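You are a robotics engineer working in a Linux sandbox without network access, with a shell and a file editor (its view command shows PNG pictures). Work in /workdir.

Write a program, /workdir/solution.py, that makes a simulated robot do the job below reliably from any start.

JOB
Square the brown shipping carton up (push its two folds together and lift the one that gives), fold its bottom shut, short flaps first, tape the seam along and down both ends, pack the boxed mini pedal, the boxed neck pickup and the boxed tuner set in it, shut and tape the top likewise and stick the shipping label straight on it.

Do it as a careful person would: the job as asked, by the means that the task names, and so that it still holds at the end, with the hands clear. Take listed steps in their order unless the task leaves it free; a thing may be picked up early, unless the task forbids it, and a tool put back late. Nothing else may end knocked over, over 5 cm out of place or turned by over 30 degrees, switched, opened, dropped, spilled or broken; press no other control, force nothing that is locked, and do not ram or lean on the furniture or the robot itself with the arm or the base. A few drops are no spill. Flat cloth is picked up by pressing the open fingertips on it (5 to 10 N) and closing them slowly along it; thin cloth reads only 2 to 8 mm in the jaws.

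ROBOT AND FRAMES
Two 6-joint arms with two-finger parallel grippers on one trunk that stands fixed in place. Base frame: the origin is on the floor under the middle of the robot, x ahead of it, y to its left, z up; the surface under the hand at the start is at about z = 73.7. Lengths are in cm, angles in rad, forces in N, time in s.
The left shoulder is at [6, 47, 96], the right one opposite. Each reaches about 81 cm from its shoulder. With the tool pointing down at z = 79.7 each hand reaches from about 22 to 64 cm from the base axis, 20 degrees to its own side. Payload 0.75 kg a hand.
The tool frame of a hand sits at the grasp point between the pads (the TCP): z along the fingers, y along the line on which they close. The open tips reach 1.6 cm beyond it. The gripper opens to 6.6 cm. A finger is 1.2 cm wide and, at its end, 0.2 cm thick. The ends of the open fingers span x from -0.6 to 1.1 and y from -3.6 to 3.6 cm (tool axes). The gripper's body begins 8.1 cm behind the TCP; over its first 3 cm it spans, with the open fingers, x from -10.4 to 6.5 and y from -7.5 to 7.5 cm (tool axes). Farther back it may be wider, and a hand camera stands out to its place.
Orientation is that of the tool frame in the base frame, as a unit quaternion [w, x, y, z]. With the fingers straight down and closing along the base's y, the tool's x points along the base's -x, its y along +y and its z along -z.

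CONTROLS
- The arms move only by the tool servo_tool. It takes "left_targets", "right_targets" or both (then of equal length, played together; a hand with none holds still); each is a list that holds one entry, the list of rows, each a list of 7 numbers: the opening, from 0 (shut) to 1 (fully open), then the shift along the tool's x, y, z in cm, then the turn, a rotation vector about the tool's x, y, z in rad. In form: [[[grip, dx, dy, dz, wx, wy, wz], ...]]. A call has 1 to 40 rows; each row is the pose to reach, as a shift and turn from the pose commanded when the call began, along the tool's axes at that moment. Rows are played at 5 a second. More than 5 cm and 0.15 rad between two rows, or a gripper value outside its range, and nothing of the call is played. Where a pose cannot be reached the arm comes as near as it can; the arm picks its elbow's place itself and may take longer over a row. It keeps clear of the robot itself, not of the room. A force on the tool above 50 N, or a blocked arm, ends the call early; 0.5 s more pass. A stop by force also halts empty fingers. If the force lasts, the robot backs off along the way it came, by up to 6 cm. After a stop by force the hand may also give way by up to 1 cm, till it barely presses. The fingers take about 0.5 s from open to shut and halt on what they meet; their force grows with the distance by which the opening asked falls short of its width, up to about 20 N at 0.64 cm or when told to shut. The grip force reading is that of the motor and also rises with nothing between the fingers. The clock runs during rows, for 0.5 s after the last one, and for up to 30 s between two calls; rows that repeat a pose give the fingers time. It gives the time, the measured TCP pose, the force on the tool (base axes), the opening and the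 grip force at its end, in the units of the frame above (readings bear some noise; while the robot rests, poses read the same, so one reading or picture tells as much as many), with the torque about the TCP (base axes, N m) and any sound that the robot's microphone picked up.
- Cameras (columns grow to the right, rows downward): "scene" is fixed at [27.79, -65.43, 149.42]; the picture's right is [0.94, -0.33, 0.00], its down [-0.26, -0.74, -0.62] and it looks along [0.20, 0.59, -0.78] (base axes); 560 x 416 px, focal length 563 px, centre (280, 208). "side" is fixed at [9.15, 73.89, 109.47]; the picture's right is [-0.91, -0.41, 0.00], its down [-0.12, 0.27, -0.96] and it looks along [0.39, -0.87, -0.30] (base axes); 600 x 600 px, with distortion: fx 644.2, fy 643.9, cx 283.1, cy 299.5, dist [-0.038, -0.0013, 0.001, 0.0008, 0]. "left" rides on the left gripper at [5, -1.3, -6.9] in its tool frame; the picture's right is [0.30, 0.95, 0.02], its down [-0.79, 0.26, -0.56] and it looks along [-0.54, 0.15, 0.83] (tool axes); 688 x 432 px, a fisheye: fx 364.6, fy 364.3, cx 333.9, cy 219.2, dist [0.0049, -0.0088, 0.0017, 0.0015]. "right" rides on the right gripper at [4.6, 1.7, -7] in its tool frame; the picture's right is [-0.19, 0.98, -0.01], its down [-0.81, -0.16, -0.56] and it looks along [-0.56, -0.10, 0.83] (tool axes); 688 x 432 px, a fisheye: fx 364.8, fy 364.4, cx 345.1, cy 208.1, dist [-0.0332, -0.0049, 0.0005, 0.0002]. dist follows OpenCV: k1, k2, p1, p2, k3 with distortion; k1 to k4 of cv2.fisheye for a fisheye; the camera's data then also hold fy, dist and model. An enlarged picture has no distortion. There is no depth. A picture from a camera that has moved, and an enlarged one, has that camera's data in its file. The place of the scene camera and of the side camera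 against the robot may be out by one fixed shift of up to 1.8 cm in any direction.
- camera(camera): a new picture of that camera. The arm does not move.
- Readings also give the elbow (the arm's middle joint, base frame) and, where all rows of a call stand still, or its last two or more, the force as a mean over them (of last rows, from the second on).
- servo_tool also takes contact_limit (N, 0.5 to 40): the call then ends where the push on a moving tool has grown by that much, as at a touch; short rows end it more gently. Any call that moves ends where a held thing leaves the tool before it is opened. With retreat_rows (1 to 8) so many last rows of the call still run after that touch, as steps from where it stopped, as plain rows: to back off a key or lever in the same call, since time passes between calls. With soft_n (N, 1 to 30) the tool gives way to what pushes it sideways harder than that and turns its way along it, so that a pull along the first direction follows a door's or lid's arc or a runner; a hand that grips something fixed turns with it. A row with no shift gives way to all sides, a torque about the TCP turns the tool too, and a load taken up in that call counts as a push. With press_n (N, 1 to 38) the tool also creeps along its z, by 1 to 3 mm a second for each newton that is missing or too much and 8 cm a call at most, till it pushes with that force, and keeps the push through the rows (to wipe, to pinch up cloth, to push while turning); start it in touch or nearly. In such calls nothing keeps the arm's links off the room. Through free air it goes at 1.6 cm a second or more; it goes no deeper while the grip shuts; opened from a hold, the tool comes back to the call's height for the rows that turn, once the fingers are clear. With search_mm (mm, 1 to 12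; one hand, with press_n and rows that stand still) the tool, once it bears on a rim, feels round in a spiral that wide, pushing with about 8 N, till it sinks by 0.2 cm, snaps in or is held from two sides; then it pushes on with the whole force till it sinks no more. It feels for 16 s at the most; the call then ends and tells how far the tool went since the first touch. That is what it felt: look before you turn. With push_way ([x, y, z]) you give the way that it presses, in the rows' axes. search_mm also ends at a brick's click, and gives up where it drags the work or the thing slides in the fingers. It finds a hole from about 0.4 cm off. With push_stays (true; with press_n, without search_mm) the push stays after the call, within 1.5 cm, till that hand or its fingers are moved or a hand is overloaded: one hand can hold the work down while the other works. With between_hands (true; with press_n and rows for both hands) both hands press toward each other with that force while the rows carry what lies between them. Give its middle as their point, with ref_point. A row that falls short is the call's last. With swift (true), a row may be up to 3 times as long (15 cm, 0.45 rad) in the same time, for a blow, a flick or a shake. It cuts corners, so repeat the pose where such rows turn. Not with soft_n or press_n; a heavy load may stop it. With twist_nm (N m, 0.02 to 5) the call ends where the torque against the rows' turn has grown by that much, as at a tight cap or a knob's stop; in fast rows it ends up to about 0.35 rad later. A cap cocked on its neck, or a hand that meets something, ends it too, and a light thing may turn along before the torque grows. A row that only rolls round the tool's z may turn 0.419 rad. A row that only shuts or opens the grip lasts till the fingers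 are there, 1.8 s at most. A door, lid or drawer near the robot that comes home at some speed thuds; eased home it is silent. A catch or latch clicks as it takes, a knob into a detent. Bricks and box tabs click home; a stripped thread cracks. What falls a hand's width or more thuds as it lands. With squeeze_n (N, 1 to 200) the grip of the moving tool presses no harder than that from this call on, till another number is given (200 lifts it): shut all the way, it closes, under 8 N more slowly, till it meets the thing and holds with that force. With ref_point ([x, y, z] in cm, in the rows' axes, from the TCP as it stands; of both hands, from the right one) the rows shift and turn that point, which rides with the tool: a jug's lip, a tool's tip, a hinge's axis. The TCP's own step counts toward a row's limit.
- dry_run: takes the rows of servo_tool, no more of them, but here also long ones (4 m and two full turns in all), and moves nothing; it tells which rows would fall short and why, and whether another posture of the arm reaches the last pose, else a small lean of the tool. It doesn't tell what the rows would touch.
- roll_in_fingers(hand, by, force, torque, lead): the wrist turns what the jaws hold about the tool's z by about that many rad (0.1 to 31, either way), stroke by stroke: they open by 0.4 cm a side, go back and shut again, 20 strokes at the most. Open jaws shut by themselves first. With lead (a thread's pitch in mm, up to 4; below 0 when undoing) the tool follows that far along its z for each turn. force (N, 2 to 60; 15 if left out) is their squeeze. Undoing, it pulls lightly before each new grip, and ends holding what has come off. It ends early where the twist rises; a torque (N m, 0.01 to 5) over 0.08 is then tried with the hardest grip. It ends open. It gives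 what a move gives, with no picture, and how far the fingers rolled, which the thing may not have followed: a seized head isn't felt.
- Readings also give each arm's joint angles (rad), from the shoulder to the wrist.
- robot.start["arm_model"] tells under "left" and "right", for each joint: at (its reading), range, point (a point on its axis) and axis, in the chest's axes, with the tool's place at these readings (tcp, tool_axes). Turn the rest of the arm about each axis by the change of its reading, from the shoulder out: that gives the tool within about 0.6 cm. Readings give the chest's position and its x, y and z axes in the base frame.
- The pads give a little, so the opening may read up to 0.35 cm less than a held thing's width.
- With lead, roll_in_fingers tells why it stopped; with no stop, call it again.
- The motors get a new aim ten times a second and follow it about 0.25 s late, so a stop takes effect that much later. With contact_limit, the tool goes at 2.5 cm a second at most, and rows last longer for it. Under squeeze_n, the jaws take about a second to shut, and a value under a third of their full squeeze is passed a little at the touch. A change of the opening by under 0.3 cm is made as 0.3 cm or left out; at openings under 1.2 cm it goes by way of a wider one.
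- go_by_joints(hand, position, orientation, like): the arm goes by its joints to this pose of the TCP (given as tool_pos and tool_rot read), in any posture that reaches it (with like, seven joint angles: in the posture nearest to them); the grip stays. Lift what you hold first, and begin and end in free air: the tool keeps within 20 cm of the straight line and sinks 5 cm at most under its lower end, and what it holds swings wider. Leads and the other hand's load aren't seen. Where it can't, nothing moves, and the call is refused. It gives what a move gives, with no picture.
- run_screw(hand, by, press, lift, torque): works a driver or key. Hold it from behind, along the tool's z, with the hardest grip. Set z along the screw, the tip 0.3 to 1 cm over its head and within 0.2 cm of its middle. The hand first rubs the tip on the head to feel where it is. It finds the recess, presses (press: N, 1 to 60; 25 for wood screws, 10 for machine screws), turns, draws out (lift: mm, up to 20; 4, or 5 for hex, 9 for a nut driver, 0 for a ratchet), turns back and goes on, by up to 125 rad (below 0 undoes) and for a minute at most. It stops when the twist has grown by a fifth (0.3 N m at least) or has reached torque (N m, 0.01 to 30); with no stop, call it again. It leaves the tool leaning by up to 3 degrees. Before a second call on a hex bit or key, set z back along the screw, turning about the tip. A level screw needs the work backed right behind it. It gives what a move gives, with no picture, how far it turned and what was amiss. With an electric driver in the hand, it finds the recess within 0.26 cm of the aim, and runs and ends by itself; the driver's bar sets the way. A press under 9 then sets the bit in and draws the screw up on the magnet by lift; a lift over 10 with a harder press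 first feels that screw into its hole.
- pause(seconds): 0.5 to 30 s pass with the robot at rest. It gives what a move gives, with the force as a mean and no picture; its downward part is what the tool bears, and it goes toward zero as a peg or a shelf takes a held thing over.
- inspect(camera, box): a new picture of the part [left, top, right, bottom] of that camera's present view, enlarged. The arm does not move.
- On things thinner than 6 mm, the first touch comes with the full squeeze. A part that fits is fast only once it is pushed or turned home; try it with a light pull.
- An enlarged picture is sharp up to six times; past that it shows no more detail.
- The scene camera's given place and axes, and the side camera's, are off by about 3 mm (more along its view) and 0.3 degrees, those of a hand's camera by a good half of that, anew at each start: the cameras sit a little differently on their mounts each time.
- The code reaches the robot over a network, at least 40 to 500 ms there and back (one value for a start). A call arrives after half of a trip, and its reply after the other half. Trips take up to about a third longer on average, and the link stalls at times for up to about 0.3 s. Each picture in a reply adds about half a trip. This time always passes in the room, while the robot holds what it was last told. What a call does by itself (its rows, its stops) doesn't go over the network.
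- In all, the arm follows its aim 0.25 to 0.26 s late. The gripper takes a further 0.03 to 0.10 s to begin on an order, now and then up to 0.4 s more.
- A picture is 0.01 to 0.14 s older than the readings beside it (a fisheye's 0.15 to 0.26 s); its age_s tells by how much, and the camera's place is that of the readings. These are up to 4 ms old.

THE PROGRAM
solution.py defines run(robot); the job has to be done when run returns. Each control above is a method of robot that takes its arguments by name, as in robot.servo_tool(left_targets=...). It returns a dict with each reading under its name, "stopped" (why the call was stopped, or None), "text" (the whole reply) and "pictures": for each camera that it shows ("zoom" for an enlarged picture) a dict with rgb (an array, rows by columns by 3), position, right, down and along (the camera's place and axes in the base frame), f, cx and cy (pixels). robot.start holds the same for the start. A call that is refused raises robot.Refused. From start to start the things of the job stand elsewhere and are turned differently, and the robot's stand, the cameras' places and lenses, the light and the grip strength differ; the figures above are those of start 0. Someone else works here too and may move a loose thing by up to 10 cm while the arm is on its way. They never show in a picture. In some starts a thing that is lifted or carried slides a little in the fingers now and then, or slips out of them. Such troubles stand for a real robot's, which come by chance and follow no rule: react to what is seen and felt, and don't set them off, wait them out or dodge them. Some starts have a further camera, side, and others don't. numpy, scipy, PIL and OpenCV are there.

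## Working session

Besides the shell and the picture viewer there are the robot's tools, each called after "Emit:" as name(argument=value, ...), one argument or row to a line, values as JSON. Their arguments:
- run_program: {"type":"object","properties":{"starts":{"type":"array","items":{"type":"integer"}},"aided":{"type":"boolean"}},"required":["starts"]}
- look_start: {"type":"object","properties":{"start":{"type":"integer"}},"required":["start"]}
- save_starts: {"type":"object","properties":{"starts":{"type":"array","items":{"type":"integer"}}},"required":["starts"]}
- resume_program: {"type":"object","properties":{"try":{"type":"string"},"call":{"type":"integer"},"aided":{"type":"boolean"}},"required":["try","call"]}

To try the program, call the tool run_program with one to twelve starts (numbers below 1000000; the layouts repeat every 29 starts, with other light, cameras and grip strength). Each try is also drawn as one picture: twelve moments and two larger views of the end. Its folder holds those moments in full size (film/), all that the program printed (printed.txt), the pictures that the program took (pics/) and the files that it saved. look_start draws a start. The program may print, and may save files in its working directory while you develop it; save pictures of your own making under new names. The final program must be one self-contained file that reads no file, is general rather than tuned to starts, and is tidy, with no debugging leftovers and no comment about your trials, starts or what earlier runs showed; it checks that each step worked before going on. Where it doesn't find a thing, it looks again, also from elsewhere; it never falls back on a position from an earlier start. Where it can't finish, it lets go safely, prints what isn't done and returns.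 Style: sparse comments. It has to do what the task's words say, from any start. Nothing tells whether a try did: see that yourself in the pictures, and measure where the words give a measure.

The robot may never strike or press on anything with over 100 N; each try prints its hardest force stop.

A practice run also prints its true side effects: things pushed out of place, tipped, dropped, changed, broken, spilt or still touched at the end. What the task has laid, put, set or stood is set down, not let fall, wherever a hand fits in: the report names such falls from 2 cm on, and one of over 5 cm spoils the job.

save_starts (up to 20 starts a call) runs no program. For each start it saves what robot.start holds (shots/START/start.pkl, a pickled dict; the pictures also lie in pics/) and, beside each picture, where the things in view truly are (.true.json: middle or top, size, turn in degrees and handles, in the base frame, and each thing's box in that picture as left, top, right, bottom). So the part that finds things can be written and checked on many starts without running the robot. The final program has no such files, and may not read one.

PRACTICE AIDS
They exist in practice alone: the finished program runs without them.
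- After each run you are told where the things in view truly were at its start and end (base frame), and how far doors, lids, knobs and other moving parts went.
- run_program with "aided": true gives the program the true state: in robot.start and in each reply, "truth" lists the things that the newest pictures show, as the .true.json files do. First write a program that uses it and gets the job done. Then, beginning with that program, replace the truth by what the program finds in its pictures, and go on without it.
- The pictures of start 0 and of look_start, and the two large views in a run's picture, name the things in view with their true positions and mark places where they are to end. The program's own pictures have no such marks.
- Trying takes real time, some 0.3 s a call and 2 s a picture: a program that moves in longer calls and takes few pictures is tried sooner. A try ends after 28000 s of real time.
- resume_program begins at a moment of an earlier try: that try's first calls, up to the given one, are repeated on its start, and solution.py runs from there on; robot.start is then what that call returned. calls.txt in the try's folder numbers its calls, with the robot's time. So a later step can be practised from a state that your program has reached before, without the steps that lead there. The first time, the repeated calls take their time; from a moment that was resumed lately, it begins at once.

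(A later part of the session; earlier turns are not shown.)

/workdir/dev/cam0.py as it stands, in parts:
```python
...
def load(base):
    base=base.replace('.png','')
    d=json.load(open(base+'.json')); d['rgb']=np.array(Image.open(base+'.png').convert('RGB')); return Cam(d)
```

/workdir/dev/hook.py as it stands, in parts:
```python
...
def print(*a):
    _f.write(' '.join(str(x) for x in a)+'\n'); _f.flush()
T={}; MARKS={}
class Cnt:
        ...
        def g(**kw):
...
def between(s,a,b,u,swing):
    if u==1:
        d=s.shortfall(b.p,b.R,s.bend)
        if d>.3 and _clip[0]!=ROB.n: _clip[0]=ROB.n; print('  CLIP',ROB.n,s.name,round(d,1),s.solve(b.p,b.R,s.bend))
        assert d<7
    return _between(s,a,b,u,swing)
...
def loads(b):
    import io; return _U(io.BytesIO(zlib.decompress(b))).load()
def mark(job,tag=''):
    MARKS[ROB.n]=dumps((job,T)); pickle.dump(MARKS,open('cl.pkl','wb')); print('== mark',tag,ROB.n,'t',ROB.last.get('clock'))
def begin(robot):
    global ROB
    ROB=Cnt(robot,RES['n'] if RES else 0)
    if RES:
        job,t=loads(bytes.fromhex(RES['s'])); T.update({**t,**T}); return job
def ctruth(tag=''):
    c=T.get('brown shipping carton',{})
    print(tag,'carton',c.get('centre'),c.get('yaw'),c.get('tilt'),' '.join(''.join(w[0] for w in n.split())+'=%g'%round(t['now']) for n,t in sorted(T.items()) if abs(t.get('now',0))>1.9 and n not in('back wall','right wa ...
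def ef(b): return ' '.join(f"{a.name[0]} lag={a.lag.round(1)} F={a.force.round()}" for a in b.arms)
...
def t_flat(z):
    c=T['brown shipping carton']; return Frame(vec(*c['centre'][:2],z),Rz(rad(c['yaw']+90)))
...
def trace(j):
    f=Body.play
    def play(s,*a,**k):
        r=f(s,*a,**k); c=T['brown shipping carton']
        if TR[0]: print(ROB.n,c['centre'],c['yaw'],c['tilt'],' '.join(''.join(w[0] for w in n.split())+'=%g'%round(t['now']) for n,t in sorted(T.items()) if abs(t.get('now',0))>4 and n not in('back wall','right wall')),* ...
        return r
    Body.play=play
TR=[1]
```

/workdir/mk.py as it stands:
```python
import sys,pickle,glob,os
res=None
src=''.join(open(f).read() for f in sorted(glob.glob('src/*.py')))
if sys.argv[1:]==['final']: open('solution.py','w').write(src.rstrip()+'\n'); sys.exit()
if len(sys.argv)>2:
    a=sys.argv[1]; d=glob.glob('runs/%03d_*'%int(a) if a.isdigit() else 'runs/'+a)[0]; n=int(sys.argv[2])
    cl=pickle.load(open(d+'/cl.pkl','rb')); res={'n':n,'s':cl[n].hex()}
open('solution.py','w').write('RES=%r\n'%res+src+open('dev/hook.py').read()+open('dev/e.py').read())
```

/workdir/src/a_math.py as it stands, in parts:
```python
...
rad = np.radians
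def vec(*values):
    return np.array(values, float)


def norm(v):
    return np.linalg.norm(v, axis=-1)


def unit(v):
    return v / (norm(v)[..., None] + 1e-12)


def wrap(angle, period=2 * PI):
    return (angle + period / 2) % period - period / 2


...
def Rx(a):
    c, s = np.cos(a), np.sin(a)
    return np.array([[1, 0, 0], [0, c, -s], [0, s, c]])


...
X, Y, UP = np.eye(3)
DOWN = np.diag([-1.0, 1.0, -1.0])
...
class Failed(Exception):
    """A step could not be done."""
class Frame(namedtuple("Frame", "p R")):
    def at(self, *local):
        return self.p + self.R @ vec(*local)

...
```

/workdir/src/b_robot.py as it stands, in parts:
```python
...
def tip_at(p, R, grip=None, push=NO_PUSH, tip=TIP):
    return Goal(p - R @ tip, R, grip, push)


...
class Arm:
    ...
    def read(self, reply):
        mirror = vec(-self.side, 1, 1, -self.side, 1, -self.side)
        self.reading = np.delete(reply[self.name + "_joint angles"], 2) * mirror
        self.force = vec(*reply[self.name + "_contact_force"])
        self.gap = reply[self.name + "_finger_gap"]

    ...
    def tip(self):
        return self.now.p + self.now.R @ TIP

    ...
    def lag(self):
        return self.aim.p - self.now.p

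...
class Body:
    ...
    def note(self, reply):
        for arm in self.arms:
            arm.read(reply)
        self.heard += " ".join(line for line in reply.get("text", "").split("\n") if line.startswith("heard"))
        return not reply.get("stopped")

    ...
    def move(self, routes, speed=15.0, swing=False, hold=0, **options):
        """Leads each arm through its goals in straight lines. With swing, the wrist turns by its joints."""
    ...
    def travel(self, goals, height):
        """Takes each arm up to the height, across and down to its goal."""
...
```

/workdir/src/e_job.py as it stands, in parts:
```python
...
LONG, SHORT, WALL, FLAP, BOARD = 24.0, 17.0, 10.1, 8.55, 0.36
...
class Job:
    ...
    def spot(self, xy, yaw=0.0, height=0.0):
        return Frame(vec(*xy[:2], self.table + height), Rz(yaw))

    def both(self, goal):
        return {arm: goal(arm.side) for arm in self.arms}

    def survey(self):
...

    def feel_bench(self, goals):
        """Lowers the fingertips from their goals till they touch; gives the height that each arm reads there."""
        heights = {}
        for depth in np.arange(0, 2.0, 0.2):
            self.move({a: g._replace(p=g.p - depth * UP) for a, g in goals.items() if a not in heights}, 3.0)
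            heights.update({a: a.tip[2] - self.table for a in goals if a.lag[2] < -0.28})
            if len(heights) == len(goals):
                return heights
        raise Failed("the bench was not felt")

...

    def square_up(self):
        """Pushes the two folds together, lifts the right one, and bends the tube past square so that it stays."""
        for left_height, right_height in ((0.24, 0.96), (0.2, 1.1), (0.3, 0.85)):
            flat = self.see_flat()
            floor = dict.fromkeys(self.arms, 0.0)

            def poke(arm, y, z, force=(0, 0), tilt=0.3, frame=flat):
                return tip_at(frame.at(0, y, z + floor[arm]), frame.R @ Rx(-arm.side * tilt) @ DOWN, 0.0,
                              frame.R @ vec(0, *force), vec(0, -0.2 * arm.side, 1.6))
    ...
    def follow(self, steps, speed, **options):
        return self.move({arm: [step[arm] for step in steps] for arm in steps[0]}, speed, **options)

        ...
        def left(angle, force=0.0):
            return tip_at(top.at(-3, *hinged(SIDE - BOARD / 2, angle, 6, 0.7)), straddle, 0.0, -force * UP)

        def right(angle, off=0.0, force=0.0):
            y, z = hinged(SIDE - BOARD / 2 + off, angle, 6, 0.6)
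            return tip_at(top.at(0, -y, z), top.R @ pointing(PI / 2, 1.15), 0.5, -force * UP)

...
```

```bash
cd /workdir && for d in runs/038_* runs/039_* runs/040_*; do echo "# $d"; cut -c1-150 $d/out.txt | head -24; done; cat shots/2/pics/000_scene.true.json | python3 -c "
import json,sys
for t in json.load(sys.stdin):
    if 'carton' in t['name']: print({k:v for k,v in t.items() if k not in('box',)})
" | cut -c1-330
```

```text
# runs/038_start0
cal 0.7808077321366931
== mark survey 27 t 27.4
h 0.6 0.7 0.47 l lag=[ 0.1  0.  -0.2] F=[ 2. -1.  3.] r lag=[ 0.4 -0.2  0.1] F=[-7. -1.  5.]
h 0.3 0.23 0.19 l lag=[ 0.2 -0.1  0. ] F=[-3.  3.  4.] r lag=[ 0.4 -0.2  0. ] F=[-8.  0.  6.]
h 0.1 0.09 0.12 l lag=[ 0.1 -0.  -0. ] F=[-3.  3.  4.] r lag=[ 0.4 -0.2 -0.1] F=[-11.  -1.  12.]
h -0.1 -0.02 0.16 l lag=[ 0.2 -0.1 -0.1] F=[-9. 10.  8.] r lag=[ 0.4 -0.2 -0.3] F=[-17.  -2.  16.]
h -0.3 0.04 0.14 l lag=[ 0.1 -0.  -0.4] F=[-14.  14.  12.] r lag=[ 0.3 -0.1 -0.5] F=[-21.  -3.  24.]
0.20 0.96 | at 0.21 1.02 on 0.23 1.01 d 41.38| 4:2.0 7:2.0 10:6.0 lz 0.18 l lag=[ 0.1  0.1 -0.1] F=[-10.  21.   3.] r lag=[ 0.1 -0.   0.1] F=[  7. -10
 carton [40.5, -9.0, 73.9] -88.0 0 lw=2
0.36 0.80 | at 0.21 0.85 on 0.37 0.79 d 41.40| 4:2.0 7:2.0 10:2.0 13:2.0 16:2.0 20:2.0 lz 0.30 l lag=[ 0.2  0.  -0.1] F=[-8. 29.  4.] r lag=[ 0.3  0. 
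 carton [40.4, -8.7, 73.9] -89.0 0 lw=2
0.20 0.80 | at 0.28 0.85 on 0.20 0.86 d 41.39| 4:2.0 7:2.0 10:2.0 13:2.0 16:6.9 lz 0.18 l lag=[ 0.   0.  -0.2] F=[-2. 19.  2.] r lag=[-0.  -0.1  0. ] 
 carton [40.3, -8.4, 73.9] -89.0 0 lw=2
0.36 0.96 | at 0.29 0.95 on 0.37 0.91 d 41.33| 4:2.0 7:2.0 10:2.3 13:7.2 lz 0.30 l lag=[ 0.1  0.  -0.2] F=[-11.  24.   3.] r lag=[ 0.1 -0.1  0.1] F=[ 
 carton [40.3, -8.1, 73.9] -89.0 0 lw=2
# runs/038_start18
cal 0.7608346709470305
== mark survey 27 t 31.2
h 0.6 0.49 0.42 l lag=[ 0.1 -0.2  0. ] F=[-3.  2.  4.] r lag=[0.  0.1 0.1] F=[1. 0. 5.]
h 0.3 0.24 0.21 l lag=[ 0.1 -0.2 -0. ] F=[-6.  4.  4.] r lag=[ 0. -0.  0.] F=[-2. -2.  9.]
h 0.1 0.04 0.23 l lag=[ 0.1 -0.2  0. ] F=[-7.  7.  4.] r lag=[ 0.  -0.  -0.2] F=[-7. -5. 17.]
h -0.1 -0.27 0.18 l lag=[ 0.1 -0.2  0.1] F=[-8.  6.  4.] r lag=[-0.   0.  -0.3] F=[-13. -10.  27.]
h -0.3 -0.37 0.18 l lag=[ 0.1 -0.2  0. ] F=[-9.  8.  6.] r lag=[-0.  -0.  -0.5] F=[-15. -11.  32.]
0.20 1.12 | at 0.29 1.14 on 0.38 1.14 d 41.34| 4:2.0 7:2.0 10:2.0 13:5.2 lz 0.37 l lag=[-0.2  0.1 -0.2] F=[-3. 16.  6.] r lag=[-0.1 -0.1 -0. ] F=[ 2. 
 carton [41.9, -0.8, 74.1] -103.0 0 lw=2
0.36 0.96 | at 0.33 0.92 on 0.59 1.04 d 39.52| 4:2.0 7:2.0 10:2.0 13:2.0 16:2.0 20:2.0 lz 0.88 l lag=[ 5.3  5.8 -0.5] F=[-6.  5. -0.] r lag=[ 0.4 -2.8
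 carton [41.9, -0.4, 74.1] -103.0 0 lw=2
0.52 0.96 | at 0.52 0.93 on 0.54 1.01 d 39.59| 4:2.0 7:2.0 10:2.0 13:2.0 16:2.0 20:2.0 lz 0.96 l lag=[ 5.1  6.  -0.5] F=[-5.  5.  2.] r lag=[ 0.6 -2.7
 carton [41.3, -1.2, 74.5] -101.0 2 lw=2
0.36 0.96 | at 0.52 1.11 on 0.50 1.14 d 41.05| 4:2.0 7:2.0 10:2.0 13:2.0 16:2.0 20:2.0 lz 1.04 l lag=[ 3.6  4.5 -0.6] F=[-4.  8.  1.] r lag=[ 0.5 -2.1
 carton [41.6, 2.7, 74.1] -101.0 0 lw=2
# runs/038_start3
cal 0.7814845704753962
== mark survey 27 t 32.4
h 0.6 0.53 0.5 l lag=[0.2 0.  0. ] F=[-0. -1.  4.] r lag=[0.1 0.  0. ] F=[3. 0. 5.]
h 0.3 0.21 0.11 l lag=[0.2 0.  0. ] F=[-0.  1.  4.] r lag=[0.1 0.1 0.1] F=[ 0. -1.  4.]
h 0.1 0.11 0.02 l lag=[ 0.2 -0.  -0.1] F=[-1.  4.  6.] r lag=[0.1 0.1 0. ] F=[ 1. -1.  5.]
h -0.1 0.08 -0.01 l lag=[ 0.2  0.  -0.2] F=[-7.  8. 10.] r lag=[ 0.   0.1 -0.2] F=[-3. -3. 14.]
h -0.3 0.09 -0.04 l lag=[ 0.1 -0.  -0.4] F=[-7. 10. 15.] r lag=[-0.   0.2 -0.3] F=[-7. -5. 25.]
0.36 0.80 | at 0.33 0.85 on 0.46 0.82 d 41.06| 4:2.0 7:2.0 10:2.0 13:6.8 lz 0.51 l lag=[ 0.3  0.3 -0.2] F=[-6. 22.  4.] r lag=[ 0.  -0.2 -0. ] F=[ -2.
 carton [32.6, -8.1, 74.5] -90.0 0 lw=2
0.20 0.80 | at 0.25 0.84 on 0.34 0.91 d 41.14| 4:2.0 7:2.0 10:6.3 lz 0.40 l lag=[ 0.2  0.3 -0.2] F=[-6. 16.  5.] r lag=[ 0.  -0.2 -0.1] F=[ 0. -8. -6.
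 carton [32.7, -8.4, 74.5] -90.0 0 lw=2
0.20 1.12 | at 0.27 0.88 on 0.29 0.89 d 41.10| 4:2.0 7:2.0 10:2.0 13:7.4 lz 0.23 l lag=[ 0.4  0.2 -0.1] F=[-5. 19.  3.] r lag=[ 0.  -0.2 -0.1] F=[  2.
 carton [32.5, -8.6, 74.5] -89.0 0 lw=2
0.36 0.96 | at 0.34 0.87 on 0.43 0.88 d 41.03| 4:2.0 7:2.0 10:3.1 13:7.6 lz 0.51 l lag=[ 0.3  0.4 -0.2] F=[-2. 16.  3.] r lag=[-0.  -0.2 -0.1] F=[ -1.
 carton [32.3, -8.8, 74.5] -89.0 0 lw=2
# runs/038_start7
cal 0.7845489443378119
== mark survey 27 t 30.8
h 0.6 1.73 0.67 l lag=[-0.4  0.5 -1.2] F=[-1.  0. 14.] r lag=[-0.1  0.1 -0.1] F=[ 2. -0.  4.]
h 0.3 1.59 0.21 l lag=[-0.5  0.7 -1.3] F=[-1. -0. 16.] r lag=[0.  0.1 0. ] F=[-1. -1.  5.]
h 0.1 1.54 0.09 l lag=[-0.6  0.8 -1.5] F=[-1.  1. 17.] r lag=[ 0.   0.1 -0. ] F=[ 0. -0.  5.]
h -0.1 1.39 -0.08 l lag=[-0.6  0.8 -1.5] F=[-0.  0. 19.] r lag=[ 0.1  0.1 -0.1] F=[-6. -2.  6.]
h -0.3 1.35 -0.08 l lag=[-0.7  0.9 -1.7] F=[-1. -1. 19.] r lag=[ 0.1  0.1 -0.3] F=[-9. -4. 11.]
0.52 0.80 | at 0.52 0.79 on 0.53 0.77 d 41.39| 4:2.0 7:2.0 10:2.0 13:2.0 16:2.0 20:7.0 lz 0.55 l lag=[-0.1  0.2 -0.2] F=[-5. 24.  5.] r lag=[-0.  0.  
 carton [42.1, 1.7, 74.8] -84.0 0 lw=2
0.20 0.96 | at 0.30 0.88 on 0.23 0.93 d 41.31| 4:2.0 7:2.0 10:2.0 13:6.7 lz 0.27 l lag=[-0.3  0.2 -0.3] F=[-6. 16.  4.] r lag=[ 0.  -0.   0.1] F=[  4.
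 carton [42.1, 1.7, 74.8] -84.0 0 lw=2
0.36 0.80 | at 0.30 0.85 on 0.32 0.91 d 41.35| 4:2.0 7:2.0 10:5.1 lz 0.25 l lag=[-0.  0. -0.] F=[-2. 12.  2.] r lag=[-0.  -0.1  0.2] F=[ 5. -8. -1.]
 carton [42.1, 1.7, 74.8] -84.0 0 lw=2
0.36 0.96 | at 0.42 1.02 on 0.37 1.01 d 41.37| 4:2.0 7:2.0 10:2.0 13:6.6 lz 0.42 l lag=[ 0.1  0.  -0.1] F=[-9. 20.  4.] r lag=[-0.  -0.1  0. ] F=[ 10.
 carton [42.1, 1.7, 74.8] -84.0 0 lw=2
# runs/039_start0
cal 0.7952076677316294
== mark survey 27 t 27.1
last 120
== mark clear 27 t 27.1
28 [40.6, -9.1, 73.9] -88.0 0  [ 0.1  0.2 -0.2] [ 0.1 -0.1 -0. ]
29 [40.6, -9.1, 73.9] -88.0 0  [ 0.1  0.2 -0.2] [ 0. -0. -0.]
32 [40.6, -9.1, 73.9] -88.0 0  [ 0.  -0.1 -0.1] [-0.1 -0.1 -0.2]
33 [40.6, -9.1, 73.9] -88.0 0  [ 0.2 -0.3  0.1] [ 0.1 -0.2 -0.1]
34 [40.6, -9.1, 73.9] -88.0 0  [ 0.1 -0.3 -0.1] [ 0.1 -0.2 -0.2]
35 [40.6, -9.1, 73.9] -88.0 0  [ 0.1 -0.2 -0.3] [-0.  -0.1 -0.4]
36 [40.6, -9.1, 73.9] -88.0 0  [ 0.1 -0.2  0.1] [ 0.1 -0.2  0.1]
37 [40.6, -9.1, 73.9] -88.0 0  [-0.  0. -0.] [0.2 0.  0.1]
38 [40.7, -8.9, 73.9] -89.0 0 lw=8 [-0.   0.1 -0.2] [0.2 0.1 0.1]
39 [40.7, -9.1, 73.9] -88.0 0 lw=35 [-0.   0.1 -0.2] [-0.   0.1  0. ]
opened? 35.2 39.55584600280206
40 [36.3, -6.1, 73.9] -91.0 0 lw=81 [-0.2  0.1 -0. ] [-0.1 -0.  -0.1]
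41 [36.4, -6.1, 73.9] -91.0 0 lw=81 [-0.3  0.1 -0.1] [-0.2 -0.1 -0.1]
42 [35.0, 6.6, 76.2] -95.0 11 lw=16 [-0.1  0.1 -0.1] [ 0.2 -0.6  0.4]
43 [35.0, 6.6, 76.2] -95.0 11 lw=16 [-0.   0.1 -0.1] [ 0.9 -0.1  1. ]
44 [35.0, 6.6, 76.2] -95.0 11 lw=16 [-0.   0.1 -0.1] [0.3 0.1 0.7]
45 [35.0, 6.6, 76.2] -95.0 11 lw=16 [-0.   0.1 -0.1] [ 0.1 -0.1  0. ]
== mark square 45 t 71.3
46 [35.0, 6.6, 76.2] -95.0 11 lw=16 [ 0.1  0.1 -0.1] [ 0.1 -0.1 -0. ]
47 [35.0, 6.6, 76.2] -95.0 11 lw=16 [-0.   0.1  0.1] [-0.  0. -0.]
# runs/039_start16
cal 0.79043358568479
== mark survey 27 t 25.9
last 160
  ! 40 ['heard: thud']
== mark clear 54 t 77.5
55 [48.5, -3.5, 74.3] -94.0 0  [0.  0.  0.1] [ 0.1 -0.1 -0.2]
56 [48.5, -3.5, 74.3] -94.0 0  [ 0.1 -0.  -0.1] [-0.2  0.   0. ]
57 [48.5, -3.5, 74.3] -94.0 0  [ 0.1  0.  -0.2] [-0.2  0.   0. ]
60 [48.5, -3.5, 74.3] -94.0 0  [-0.2 -0.1 -0.1] [ 0.  0. -0.]
61 [48.5, -3.5, 74.3] -94.0 0  [-0.1 -0.2 -0.1] [ 0.   0.  -0.1]
62 [48.5, -3.5, 74.3] -94.0 0  [-0.1 -0.2 -0.2] [ 0.   0.1 -0.1]
63 [48.5, -3.5, 74.3] -94.0 0  [-0.2 -0.1 -0.3] [ 0.   0.  -0.3]
64 [48.5, -3.5, 74.3] -94.0 0  [-0.1 -0.2  0.1] [0.2 0.1 0.2]
65 [48.5, -3.5, 74.3] -94.0 0  [-0.2 -0.  -0.2] [-0.1  0.1 -0.1]
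  STOP 66 stopped in row 13 (left hand): the arm was blocked; the commanded pose is now the measured one
66 [48.5, -3.7, 74.3] -94.0 0  [0. 0. 0.] [0. 0. 0.]
67 [47.3, -6.4, 74.3] -89.0 0  [ 1.5  2.2 -0.5] [ 0.3 -1.6 -0.5]
68 [47.3, -6.4, 74.3] -89.0 0  [-0.5  0.  -0.8] [-0.5 -0.3 -0.7]
69 [47.3, -6.4, 74.3] -89.0 0  [-0.1 -0.1 -0.8] [-0.4 -0.1 -0.4]
70 [47.3, -6.4, 74.3] -89.0 0  [ 0.  -0.1 -1.5] [-0.1 -0.1 -0.5]
71 [47.3, -6.4, 74.3] -89.0 0  [ 0.  -0.2 -1.4] [-0.1 -0.1 -0.5]
74 [47.3, -6.4, 74.3] -89.0 0  [-0.4  0.4 -1.5] [-0.4 -0.1 -0.8]
75 [47.3, -6.4, 74.3] -89.0 0  [-0.5  0.4 -1.6] [-0.4 -0.1 -0.7]
76 [47.3, -6.4, 74.3] -89.0 0  [-0.2  0.2 -0.8] [ 0.  -0.  -0.2]
# runs/039_start2
cal 0.75487223906453
== mark survey 27 t 24.9
last 130
== mark clear 27 t 24.9
28 [42.6, -10.9, 73.9] -100.0 0  [ 0.1 -0.1 -0.3] [-0.1 -0.1 -0.1]
29 [42.6, -10.9, 73.9] -100.0 0  [ 0.   0.  -0.5] [-0.1 -0.1 -0.1]
32 [42.6, -10.9, 73.9] -100.0 0  [-0.2 -0.1 -0.1] [-0.1  0.   0.1]
33 [42.6, -10.9, 73.9] -100.0 0  [-0.3 -0.  -0.3] [-0.2  0.  -0. ]
34 [42.6, -10.9, 73.9] -100.0 0  [-0.3 -0.  -0.3] [-0.2 -0.  -0. ]
35 [42.6, -10.9, 73.9] -100.0 0  [-0.3 -0.  -0.3] [-0.2 -0.  -0.2]
36 [42.6, -10.9, 73.9] -100.0 0  [-0.3 -0.  -0.3] [-0.2 -0.  -0.4]
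37 [42.6, -10.9, 73.9] -100.0 0  [-0.1 -0.1  0.2] [0.1 0.1 0.1]
38 [42.6, -10.9, 73.9] -100.0 0  [-0.3  0.1 -0.3] [-0.1  0.  -0.1]
  STOP 39 stopped in row 13 (left hand): the arm was blocked; the commanded pose is now the measured one
39 [42.7, -10.8, 74.4] -101.0 2  [0. 0. 0.] [0. 0. 0.]
40 [43.7, -9.7, 76.7] -101.0 13  [-1.1 -0.8 -0.3] [-0.3  0.9 -0.3]
41 [42.8, -11.0, 73.9] -100.0 0  [-0.2  0.4 -1.1] [-0.4 -0.2 -0.5]
42 [42.8, -11.0, 73.9] -100.0 0  [-0.1  0.2 -1.1] [-0.3 -0.1 -0.6]
43 [42.8, -11.0, 73.9] -100.0 0  [-0.1  0.1 -1.7] [-0.1  0.1 -0.5]
44 [42.8, -11.0, 73.9] -100.0 0  [-0.1  0.1 -1.8] [-0.1  0.1 -0.5]
47 [42.8, -11.0, 73.9] -100.0 0  [-0.2  0.4 -1.6] [ 0.1  0.1 -0.4]
48 [42.8, -11.0, 73.9] -100.0 0  [-0.3  0.5 -1.7] [ 0.1 -0.1 -0.2]
49 [42.8, -11.0, 73.9] -100.0 0  [-0.2  0.4 -1.5] [ 0.1 -0.1 -0.2]
50 [42.8, -11.0, 73.9] -100.0 0  [-0.2  0.4 -1.5] [-0.1 -0.1 -0.2]
# runs/040_start0
cal 0.7879464285714286
== mark survey 27 t 27.2
last 120
== mark clear 27 t 27.2
28 [40.6, -9.1, 73.9] -88.0 0  [ 0.1  0.1 -0.1] [ 0.1 -0.1 -0. ]
29 [40.6, -9.1, 73.9] -88.0 0  [ 0.1  0.1 -0.1] [ 0.1 -0.1  0. ]
32 [40.6, -9.1, 73.9] -88.0 0  [-0.1 -0.1 -0.1] [-0.1 -0.1 -0.2]
33 [40.6, -9.1, 73.9] -88.0 0  [ 0.1 -0.3  0.1] [ 0.1 -0.2 -0.1]
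34 [40.6, -9.1, 73.9] -88.0 0  [ 0.1 -0.3 -0.1] [ 0.  -0.1 -0.2]
35 [40.6, -9.1, 73.9] -88.0 0  [ 0.1 -0.3 -0.3] [ 0.  -0.1 -0.4]
36 [40.6, -9.1, 73.9] -88.0 0  [ 0.  -0.3 -0.5] [ 0.  -0.1 -0.4]
37 [40.6, -9.1, 73.9] -88.0 0  [ 0.1 -0.3  0.1] [ 0.1 -0.2  0.1]
38 [40.6, -9.1, 73.9] -88.0 0  [-0.  -0.  -0.1] [0.2 0.  0.1]
39 [40.6, -8.9, 74.4] -89.0 3  [-0.   0.1 -0.3] [0.2 0.2 0.3]
40 [40.6, -8.8, 74.4] -89.0 2  [ 0.  -0.  -0.2] [0.1 0.1 0.2]
10 2.6 dict_values([np.float64(0.14277471658469665), np.float64(0.04989755881744884)]) [np.float64(0.3), np.float64(2.96)] 41.35095260679603
41 [40.6, -8.9, 73.9] -88.0 0 lw=9 [ 0.   0.  -0.2] [0.1 0.  0.1]
13 8.9 dict_values([np.float64(0.14277471658469665), np.float64(0.04989755881744884)]) [np.float64(0.28), np.float64(3.06)] 41.28177944247472
42 [40.6, -8.9, 73.9] -88.0 0 lw=9 [-0.   0.1 -0.2] [0.1 0.1 0.1]
16 8.9 dict_values([np.float64(0.14277471658469665), np.float64(0.04989755881744884)]) [np.float64(0.28), np.float64(3.03)] 41.344736548242004
43 [40.6, -8.9, 73.9] -88.0 0 lw=9 [ 0.   0.  -0.2] [ 0.   0.1 -0.1]
19 9.4 dict_values([np.float64(0.14277471658469665), np.float64(0.04989755881744884)]) [np.float64(0.28), np.float64(3.18)] 41.36363012477279
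44 [40.6, -9.1, 73.9] -88.0 0 lw=35 [ 0.1  0.1 -0.2] [ 0.   0.1 -0.1]
opened? 35.3 39.607665652319405
# runs/040_start2
cal 0.7515779981965734
== mark survey 27 t 25.0
last 130
== mark clear 27 t 25.0
10 2.0 dict_values([np.float64(0.1365176245830071), np.float64(0.006504695622766121)]) [np.float64(0.38), np.float64(2.84)] 41.273109973970634
13 2.0 dict_values([np.float64(0.1365176245830071), np.float64(0.006504695622766121)]) [np.float64(0.38), np.float64(2.84)] 41.2334004010315
16 2.0 dict_values([np.float64(0.1365176245830071), np.float64(0.006504695622766121)]) [np.float64(0.34), np.float64(2.87)] 41.261358624854424
  STOP 43 stopped in row 1 (left hand): the arm was blocked; the commanded pose is now the measured one
19 2.0 dict_values([np.float64(0.1365176245830071), np.float64(0.006504695622766121)]) [np.float64(0.37), np.float64(2.9)] 41.35042496805846
10 2.0 dict_values([np.float64(0.5098032968180348), np.float64(-0.07313424754111963)]) [np.float64(1.24), np.float64(2.95)] 36.85530778940841
13 2.0 dict_values([np.float64(0.5098032968180348), np.float64(-0.07313424754111963)]) [np.float64(1.31), np.float64(2.97)] 35.531926605123196
16 2.0 dict_values([np.float64(0.5098032968180348), np.float64(-0.07313424754111963)]) [np.float64(1.24), np.float64(2.99)] 34.4054006709313
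19 2.0 dict_values([np.float64(0.5098032968180348), np.float64(-0.07313424754111963)]) [np.float64(1.31), np.float64(3.06)] 33.06492816521876
  CLIP 67 left 0.8 [-1.01  0.99  0.31 -0.02  1.74  0.18]
10 2.0 dict_values([np.float64(0.324269066456651), np.float64(0.011010200057697261)]) [np.float64(0.56), np.float64(2.6)] 41.23697952416997
13 2.0 dict_values([np.float64(0.324269066456651), np.float64(0.011010200057697261)]) [np.float64(0.49), np.float64(2.69)] 41.23614864251357
16 2.0 dict_values([np.float64(0.324269066456651), np.float64(0.011010200057697261)]) [np.float64(0.54), np.float64(2.69)] 41.16041864759121
19 2.0 dict_values([np.float64(0.324269066456651), np.float64(0.011010200057697261)]) [np.float64(0.53), np.float64(2.69)] 41.18772516857374
Traceback (most recent call last):
  File "solution.py", line 816, in run
    TR[0]=j.carton.p[0]==40.6; j.square_up(); mark(j,'square'); assert T['left wall']['now']>70
                               ~~~~~~~~~~~^^
  File "solution.py", line 619, in square_up
    raise Failed("the carton would not open")Traceback (most recent call last):
  File "<string>", line 4, in <module>
    if 'carton' in t['name']: print({k:v for k,v in t.items() if k not in('box',)})
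                   ~^^^^^^^^
TypeError: string indices must be integers, not 'str'
```

```bash
cd /workdir && cat dev/lay.py | cut -c1-250; python3 dev/lay.py; cat dev/env.py dev/mosaic.py dev/mont.py | cut -c1-250
```

```text
import sys; sys.path.insert(0,'.')
import numpy as np, cv2, json, glob
def things(s):
    T={}
    for f in glob.glob(f'shots/{s}/pics/*.true.json')+glob.glob(f'shots/{s}/*.true.json'):
        d=json.load(open(f)); d=d if isinstance(d,list) else d.get('things',d)
        for t in d: T[t['name']]=t
    return T
im=np.full((4*230,5*300,3),255,np.uint8)
for s in range(20):
    T=things(s); ox,oy=(s%5)*300,(s//5)*230
    P=lambda x,y:(int(ox+125-y*2.4),int(oy+215-x*2.4))
    def rect(c,yaw,x0,x1,y0,y1,col):
        a=np.radians(yaw); R=np.array([[np.cos(a),-np.sin(a)],[np.sin(a),np.cos(a)]]); q=[np.array(c[:2])+R@v for v in([x0,y0],[x1,y0],[x1,y1],[x0,y1])]
        cv2.polylines(im,[np.array([P(*v) for v in q])],True,col,1); return np.array(q)
    for x in(20,40,60): cv2.line(im,P(x,50),P(x,-70),(225,225,225))
    for y in(-40,-20,0,20): cv2.line(im,P(10,y),P(80,y),(225,225,225) if y else (150,150,150))
    my=[]
    for n,t in T.items():
        if n=='brown shipping carton': rect(t['centre'],t['yaw']+90,-13.6,13.6,-29,12,(0,100,160))
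        elif 'size' in t and 'centre' in t and 'plug' not in n:
            q=rect(t['centre'],t['yaw'],-t['size'][0]/2,t['size'][0]/2,-t['size'][1]/2,t['size'][1]/2,(0,0,255) if 'gun' in n else (255,0,0) if 'boxed' in n else (0,0,0))
            if 'boxed' in n: my.append(q[:,1].min())
    cv2.putText(im,f'{s} {min(my):.0f}' if my else str(s),(ox+5,oy+20),0,.5,(0,0,0))
cv2.imwrite('m.png',im)
import glob,sys,os,json
RES=None; ROB=object()
for _n in sorted(glob.glob('src/*.py')): exec(compile(open(_n).read(),_n,'exec'))
exec(open('dev/hook.py').read().replace("_f=open('out.txt','w')\ndef print","def _print").replace('Arm.between=between',''))
exec(open('dev/env.py').read())
ims=[]
for f in sys.argv[1:]:
    d=loads(pickle.load(open(f,'rb'))); g=level_grid(np.arange(85,10,-.16),np.arange(65,-70,-.16),d['table'])
    S=[]
    for v in d['views']:
        im,ok=v.sample(g); px=v.project(g)
        if v.arm: ok&=(px[...,1]<190)
        S.append(np.where(ok[...,None],im,np.nan))
    m=np.nan_to_num(np.nanmedian(S,0)).astype(np.uint8)
    for x in(20,40,60): cv2.line(m,(0,int((85-x)/.16)),(15,int((85-x)/.16)),(255,255,0))
    for y in(-40,-20,0,20,40): cv2.line(m,(int((65-y)/.16),450),(int((65-y)/.16),470),(255,255,0))
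    ims.append(m)
if len(ims)%2: ims.append(0*m)
cv2.imwrite('m.png',np.vstack([np.hstack(ims[i:i+2]) for i in range(0,len(ims),2)])[...,::-1])
import sys
from PIL import Image
def mont(files,out='m.png',cols=3,h=None):
    ims=[Image.open(f).convert('RGB') for f in files]
    if h: ims=[i.resize((int(i.width*h/i.height),h),Image.LANCZOS) for i in ims]
    w=max(i.width for i in ims); hh=max(i.height for i in ims)
    cols=min(cols,len(ims))
    W=Image.new('RGB',(w*cols,hh*((len(ims)+cols-1)//cols)))
    from PIL import ImageDraw
    d=ImageDraw.Draw(W)
    for k,m in enumerate(ims):
        W.paste(m,(w*(k%cols),hh*(k//cols))); d.text((w*(k%cols)+3,hh*(k//cols)+3),'/'.join(files[k].split('/')[-3:]).replace('pics/',''),fill=(255,255,0))
    W.save(out)
if __name__=='__main__':
    mont(sys.argv[3:],cols=int(sys.argv[1]),h=int(sys.argv[2]) or None)
```

View /workdir/m.png

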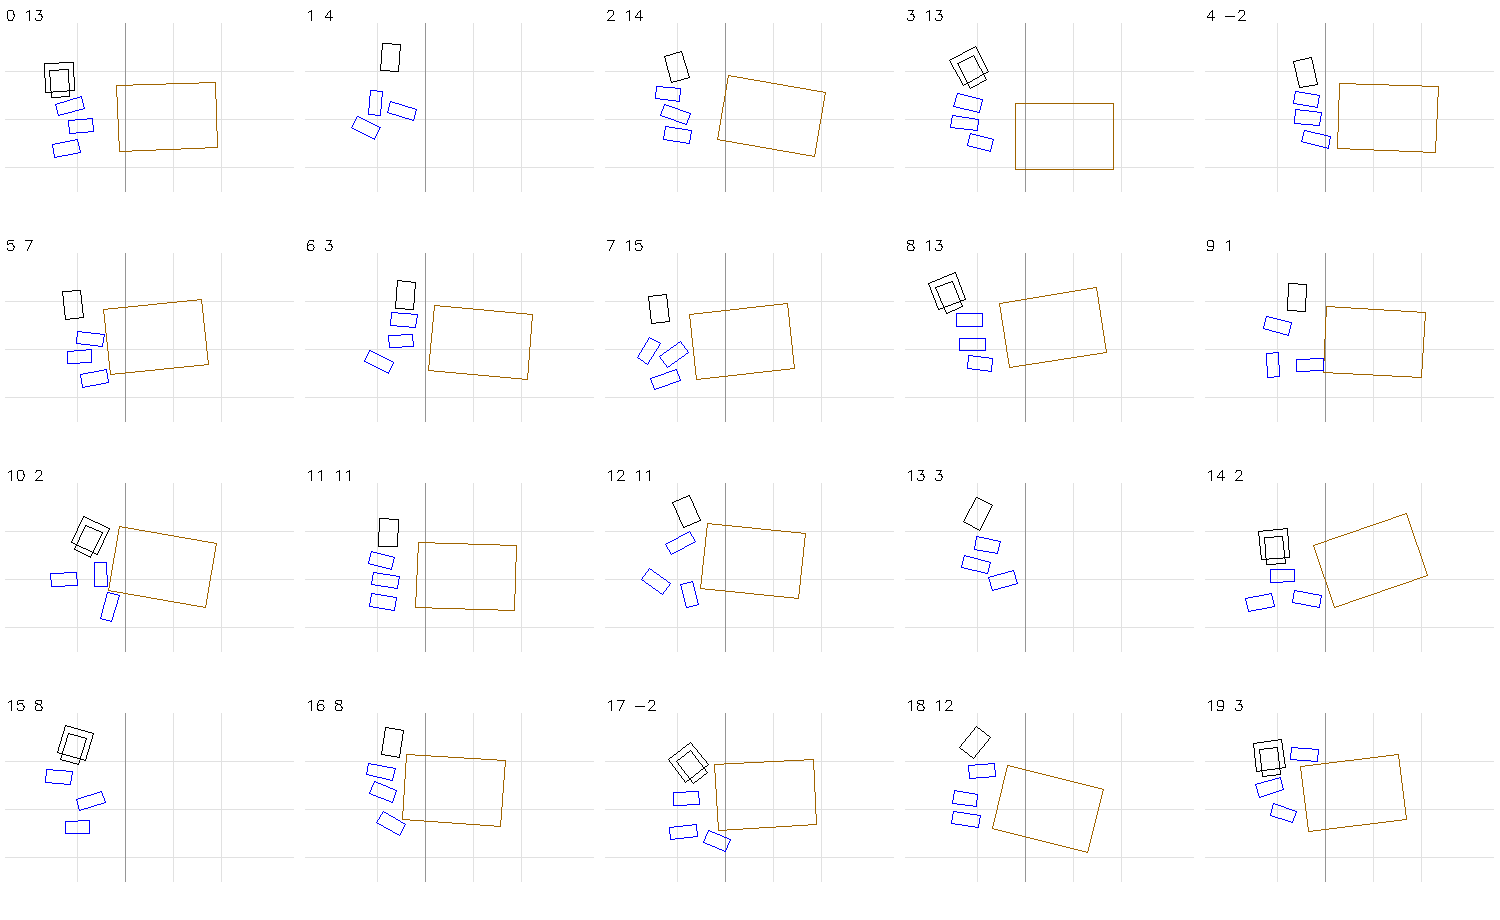

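```bash
cd /workdir && ls runs/*/d_*survey.pkl; python3 dev/mosaic.py runs/038_start3/d_027_survey.pkl runs/038_start7/d_027_survey.pkl runs/039_start16/d_027_survey.pkl runs/040_start2/d_027_survey.pkl; python3 - <<'E'
exec(open('dev/env.py').read())
for f in sorted(glob.glob('runs/03[89]*/d_*survey.pkl')):
    d=loads(pickle.load(open(f,'rb'))); g=d['T'].get('red tape gun'); print(f,g and (g['centre'],g['yaw']))
for n,t in d['T'].items(): print(n,{k:v for k,v in t.items() if k not in('name','box','box_px','label')})
E
```

```text
runs/039_start0/d_027_survey.pkl
runs/039_start16/d_027_survey.pkl
runs/039_start2/d_027_survey.pkl
runs/040_start0/d_027_survey.pkl
runs/040_start2/d_027_survey.pkl
runs/039_start0/d_027_survey.pkl ([50.1, -44.4, 76.6], -20.0)
runs/039_start16/d_027_survey.pkl ([44.5, -47.5, 77.0], -28.0)
runs/039_start2/d_027_survey.pkl ([47.4, -48.8, 76.7], 10.0)
brown shipping carton {'centre': [42.6, -10.9, 73.9], 'size': [24.0, 10.1, 0.4], 'yaw': -100.0, 'tilt': 0, 'foot_top_z': [73.8, 74.1]}
boxed mini pedal {'centre': [33.5, 19.7, 75.9], 'size': [10.8, 5.5, 4.2], 'yaw': -99.0, 'tilt': 0, 'foot_top_z': [73.8, 78.0]}
inside {'top': [38.2, -10.1, 82.6], 'size': [22.8, 15.8], 'yaw': -100.0}
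boxed neck pickup {'centre': [50.5, 23.7, 75.6], 'size': [10.0, 5.2, 3.6], 'yaw': 85.0, 'tilt': 0, 'foot_top_z': [73.8, 77.4]}
boxed tuner set {'centre': [41.8, 20.6, 75.7], 'size': [11.2, 5.0, 3.8], 'yaw': 70.0, 'tilt': 0, 'foot_top_z': [73.8, 77.6]}
shipping label {'centre': [61.8, 20.1, 81.3], 'size': [7.6, 11.4, 0.0], 'yaw': -74.0, 'tilt': 0, 'foot_top_z': [81.2, 81.3]}
left bottom flap {'centre': [34.3, -5.8, 74.6], 'handles': [[30.4, -7.9, 74.7]], 'moves': 'turns', 'axis': [-0.18, -0.98, 0.03], 'pivot': [38.6, -6.6, 74.6], 'now': 0.0, 'shut_open': [90.0, 0.0]}
front bottom flap {'centre': [33.3, -9.2, 73.9], 'handles': [[30.6, -4.7, 73.9]], 'moves': 'turns', 'axis': [0.18, 0.98, 0.0], 'pivot': [37.6, -10.0, 73.9], 'now': 0.0, 'shut_open': [90.0, 0.0]}
left wall {'centre': [43.2, -7.4, 74.6], 'moves': 'turns', 'axis': [-0.98, 0.18, 0.0], 'pivot': [41.7, -15.8, 74.7], 'now': 2.0, 'shut_open': [90.0, 0.0]}
back bottom flap {'centre': [30.3, -25.9, 74.9], 'handles': [[26.1, -29.1, 74.9]], 'moves': 'turns', 'axis': [-0.18, -0.98, 0.0], 'pivot': [34.5, -26.7, 74.9], 'now': 0.0, 'shut_open': [90.0, 0.0]}
right bottom flap {'centre': [30.0, -29.4, 74.2], 'handles': [[27.1, -26.1, 74.1]], 'moves': 'turns', 'axis': [0.18, 0.98, -0.03], 'pivot': [34.3, -30.2, 74.2], 'now': -0.0, 'shut_open': [90.0, 0.0]}
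back wall {'centre': [39.5, -27.6, 74.9], 'moves': 'turns', 'axis': [-0.98, 0.18, 0.0], 'pivot': [37.3, -39.4, 74.7], 'now': 178.0, 'shut_open': [90.0, 0.0]}
left top flap {'centre': [52.0, -9.1, 74.6], 'handles': [[55.5, -9.7, 74.6]], 'moves': 'turns', 'axis': [0.18, 0.98, -0.03], 'pivot': [47.8, -8.3, 74.6], 'now': 0.0, 'shut_open': [90.0, 0.0]}
front top flap {'centre': [51.8, -12.6, 73.9], 'handles': [[55.2, -13.2, 73.9]], 'moves': 'turns', 'axis': [-0.18, -0.98, 0.0], 'pivot': [47.5, -11.8, 73.9], 'now': 0.0, 'shut_open': [90.0, 0.0]}
power lead {'centre': [42.6, 35.1, 74.0], 'corners': [[36.5, 37.4, 73.9], [36.2, 33.8, 73.9], [50.4, 32.2, 74.3], [50.9, 37.5, 74.3]], 'top_z': 74.3}
right wall {'centre': [38.9, -31.1, 74.2], 'moves': 'turns', 'axis': [-0.98, 0.18, 0.0], 'pivot': [40.4, -22.7, 74.1], 'now': 2.0, 'shut_open': [90.0, 0.0]}
back top flap {'centre': [48.7, -29.3, 74.9], 'handles': [[52.1, -29.9, 74.9]], 'moves': 'turns', 'axis': [0.18, 0.98, 0.0], 'pivot': [44.5, -28.5, 74.9], 'now': 0.0, 'shut_open': [90.0, 0.0]}
right top flap {'centre': [47.7, -32.7, 74.2], 'handles': [[51.1, -33.3, 74.2]], 'moves': 'turns', 'axis': [-0.18, -0.98, 0.03], 'pivot': [43.5, -31.9, 74.2], 'now': -0.0, 'shut_open': [90.0, 0.0]}
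power plug {'centre': [52.3, 32.9, 74.3], 'size': [1.1, 1.1, 4.4], 'yaw': -71.0, 'tilt': 90, 'foot_top_z': [73.7, 74.8]}
patch plug {'centre': [48.6, 42.1, 74.4], 'size': [1.3, 1.3, 6.3], 'yaw': -96.0, 'tilt': 90, 'foot_top_z': [73.8, 75.1]}
red tape gun {'centre': [47.4, -48.8, 76.7], 'size': [30.7, 12.5, 5.8], 'yaw': 10.0, 'tilt': 0, 'foot_top_z': [73.8, 79.6], 'handles': [[38.5, -52.2, 76.7]]}
patch lead {'centre': [38.3, 46.3, 74.1], 'corners': [[33.5, 48.1, 74.0], [33.7, 43.4, 74.0], [45.6, 42.4, 74.4], [44.7, 51.9, 74.4]], 'top_z': 74.4}Traceback (most recent call last):
  File "/workdir/dev/mosaic.py", line 4, in <module>
    d=loads(pickle.load(open(f,'rb'))); g=level_grid(np.arange(85,10,-.16),np.arange(65,-70,-.16),d['table'])
                        ~~~~^^^^^^^^
FileNotFoundError: [Errno 2] No such file or directory: 'runs/038_start3/d_027_survey.pkl'
```

View /workdir/m.png

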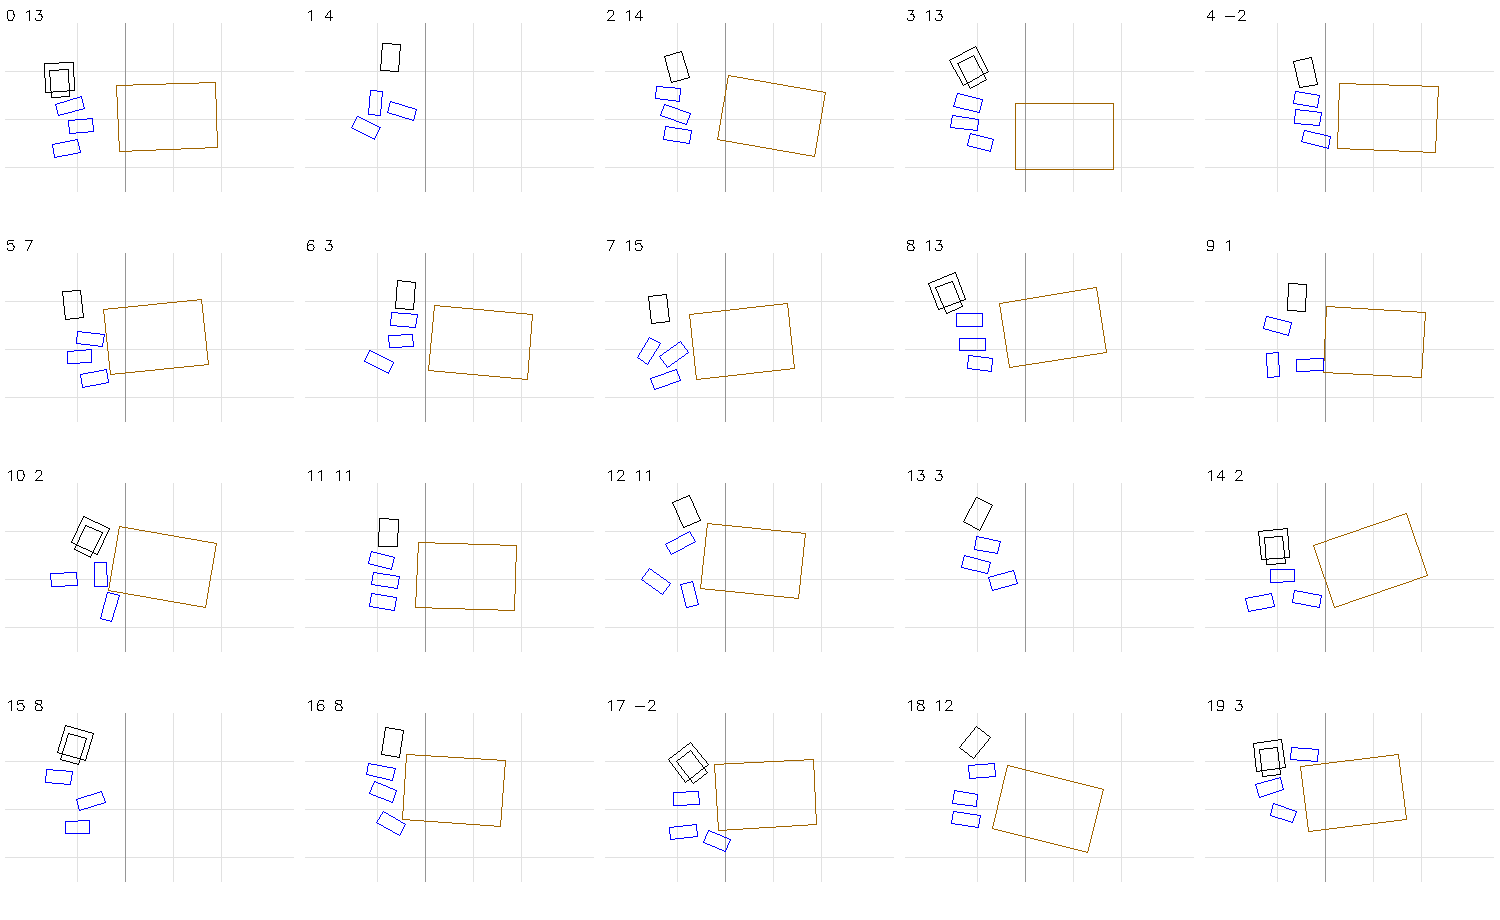

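```bash
cd /workdir && cat > dev/sub.py <<'E'
import re,sys
def replace(path,name,new):
    s=open(path).read()
    m=re.search(r'^( *)(@\w+\n *)?(def|class) '+name+r'\b.*\n',s,re.M); ind=len(m.group(1))
    e=re.compile(r'^ {0,%d}\S'%ind,re.M).search(s,m.end()); end=e.start() if e else len(s)
    s=s[:m.start()]+(new.strip('\n')+('\n\n' if ind else '\n\n\n') if new else '')+s[end:]
    open(path,'w').write(s)
def swap(path,a,b,n=1):
    s=open(path).read(); assert s.count(a)>=1 and (n==0 or s.count(a)==n),(s.count(a),a); open(path,'w').write(s.replace(a,b))
J='src/e_job.py'; B='src/b_robot.py'; C='src/c_view.py'; D='src/d_see.py'; H='dev/hook.py'; A='src/a_math.py'
E
python3 - <<'E'
exec(open('dev/sub.py').read())
replace(J,'feel_bench','''
    def feel(self, goals, depth=2.0):
        """Lowers the fingertips from their goals till they touch; gives the height that each arm reads there."""
        heights, lags = {}, {arm: [] for arm in goals}
        for step in np.arange(0, depth, 0.2):
            moving = [arm for arm in goals if arm not in heights]
            self.move({arm: goals[arm]._replace(p=goals[arm].p - step * UP) for arm in moving}, 3.0)
            for arm in moving:
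                lags[arm].append(arm.lag[2])
                if arm.lag[2] < min(max(lags[arm][-4:]) - 0.3, -0.25):
                    heights[arm] = arm.tip[2]
            if len(heights) == len(goals):
                return heights
        raise Failed("the fingers felt nothing")
''')
swap(J,'''    def square_up(self):''','''    def drag(self, flat, target):
        """Presses both hands on the flat carton and slides it."""
        def press(u, z, force):
            frame = self.between(flat, target, u)
            return self.both(lambda s: tip_at(frame.at(0, 7 * s - 4, z), frame.R @ Rx(-0.15 * s) @ DOWN, 0.0, -force * UP))

        self.travel(press(0, 3, 0), self.table + 12)
        self.follow([press(0, 1.1, 0), press(0, 1.0, 3), press(0.5, 1.0, 3), press(1, 1.0, 3), press(1, 4, 0)], 6.0)

    def square_up(self):''')
swap(J,'''    def both(self, goal):''','''    def between(self, a, b, u):
        return self.spot(a.p + u * (b.p - a.p), a.yaw + u * wrap(b.yaw - a.yaw))

    def both(self, goal):''')
swap(B,'''        return not reply.get("stopped")''','''        return not reply.get("stopped") and "out of reach" not in reply.get("text", "")''')
E
cat > dev/e.py <<'E'
def run(robot):
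  try:
    j=self=begin(robot); trace(j)
    j.drag(j.carton,j.spot((35,-6))); TR[0]=0; mark(j,'drag')
    flat=t_flat(j.table); floor=dict.fromkeys(j.arms,0.)
    def poke(arm, y, z, force=(0, 0), tilt=0.3):
        return tip_at(flat.at(0, y, z + floor[arm]), flat.R @ Rx(-arm.side * tilt) @ DOWN, 0.0, flat.R @ vec(0, *force), vec(0, -0.2 * arm.side, 1.6))
    def folds(angle, force, slack=0.0):
        y, z = -LONG / 2 - SHORT * np.cos(rad(angle)), rh + SHORT * (np.sin(rad(angle)) - 0.035)
        way = unit(vec(LONG / 2 - y, -z))
        return {self.left: poke(self.left, LONG / 2 + slack, lh, (-force * way[0], 0)), self.right: poke(self.right, y - slack, z, force * way)}
    self.travel({self.left: poke(self.left, 13.2, 2), self.right: poke(self.right, -30.2, 2)}, self.table + 12)
    felt = self.feel({self.left: poke(self.left, 13.2, 0.6), self.right: poke(self.right, -30.2, 0.6)})
    print([h-j.table for h in felt.values()])
    for lh,rh in ((.3,.96),(.15,.96),(.3,.8),(.3,1.1),(.15,.8),(.42,.96)):
        flat=t_flat(j.table)
        floor={a:h-j.table-.06 for a,h in felt.items()}
        self.move(folds(2,0,1.2),2.5); self.move(folds(2,0,.5),2.5)
        floor = {arm: height + np.clip(arm.lag[2], -0.3, 0.3) for arm, height in floor.items()}
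        self.follow([folds(2,0,.3),folds(2,3)],2.5)
        s=f'{lh} {rh} at {[float((a.tip[2]-felt[a]+.06).round(2)) for a in j.arms]} d {norm(j.left.tip-j.right.tip):.2f}'
        self.follow([folds(2,6),folds(9,7)],2.5)
        for F in (9,12,15,18,21,23):
            if not self.move(folds(9,F),2.5): return
            s+=f" {F}:{T['left wall']['now']}"
            if T['left wall']['now']>5 or norm(j.left.tip-j.right.tip)<40: break
        print(s,norm(j.left.tip-j.right.tip).round(2),ef(j.body))
        self.follow([folds(6,5),folds(2,3),folds(2,0,1.2)],4.0); ctruth()
  except Exception: print(traceback.format_exc()[-300:])
E
python3 mk.py 040_start2 27
```

```text
(no output)
```

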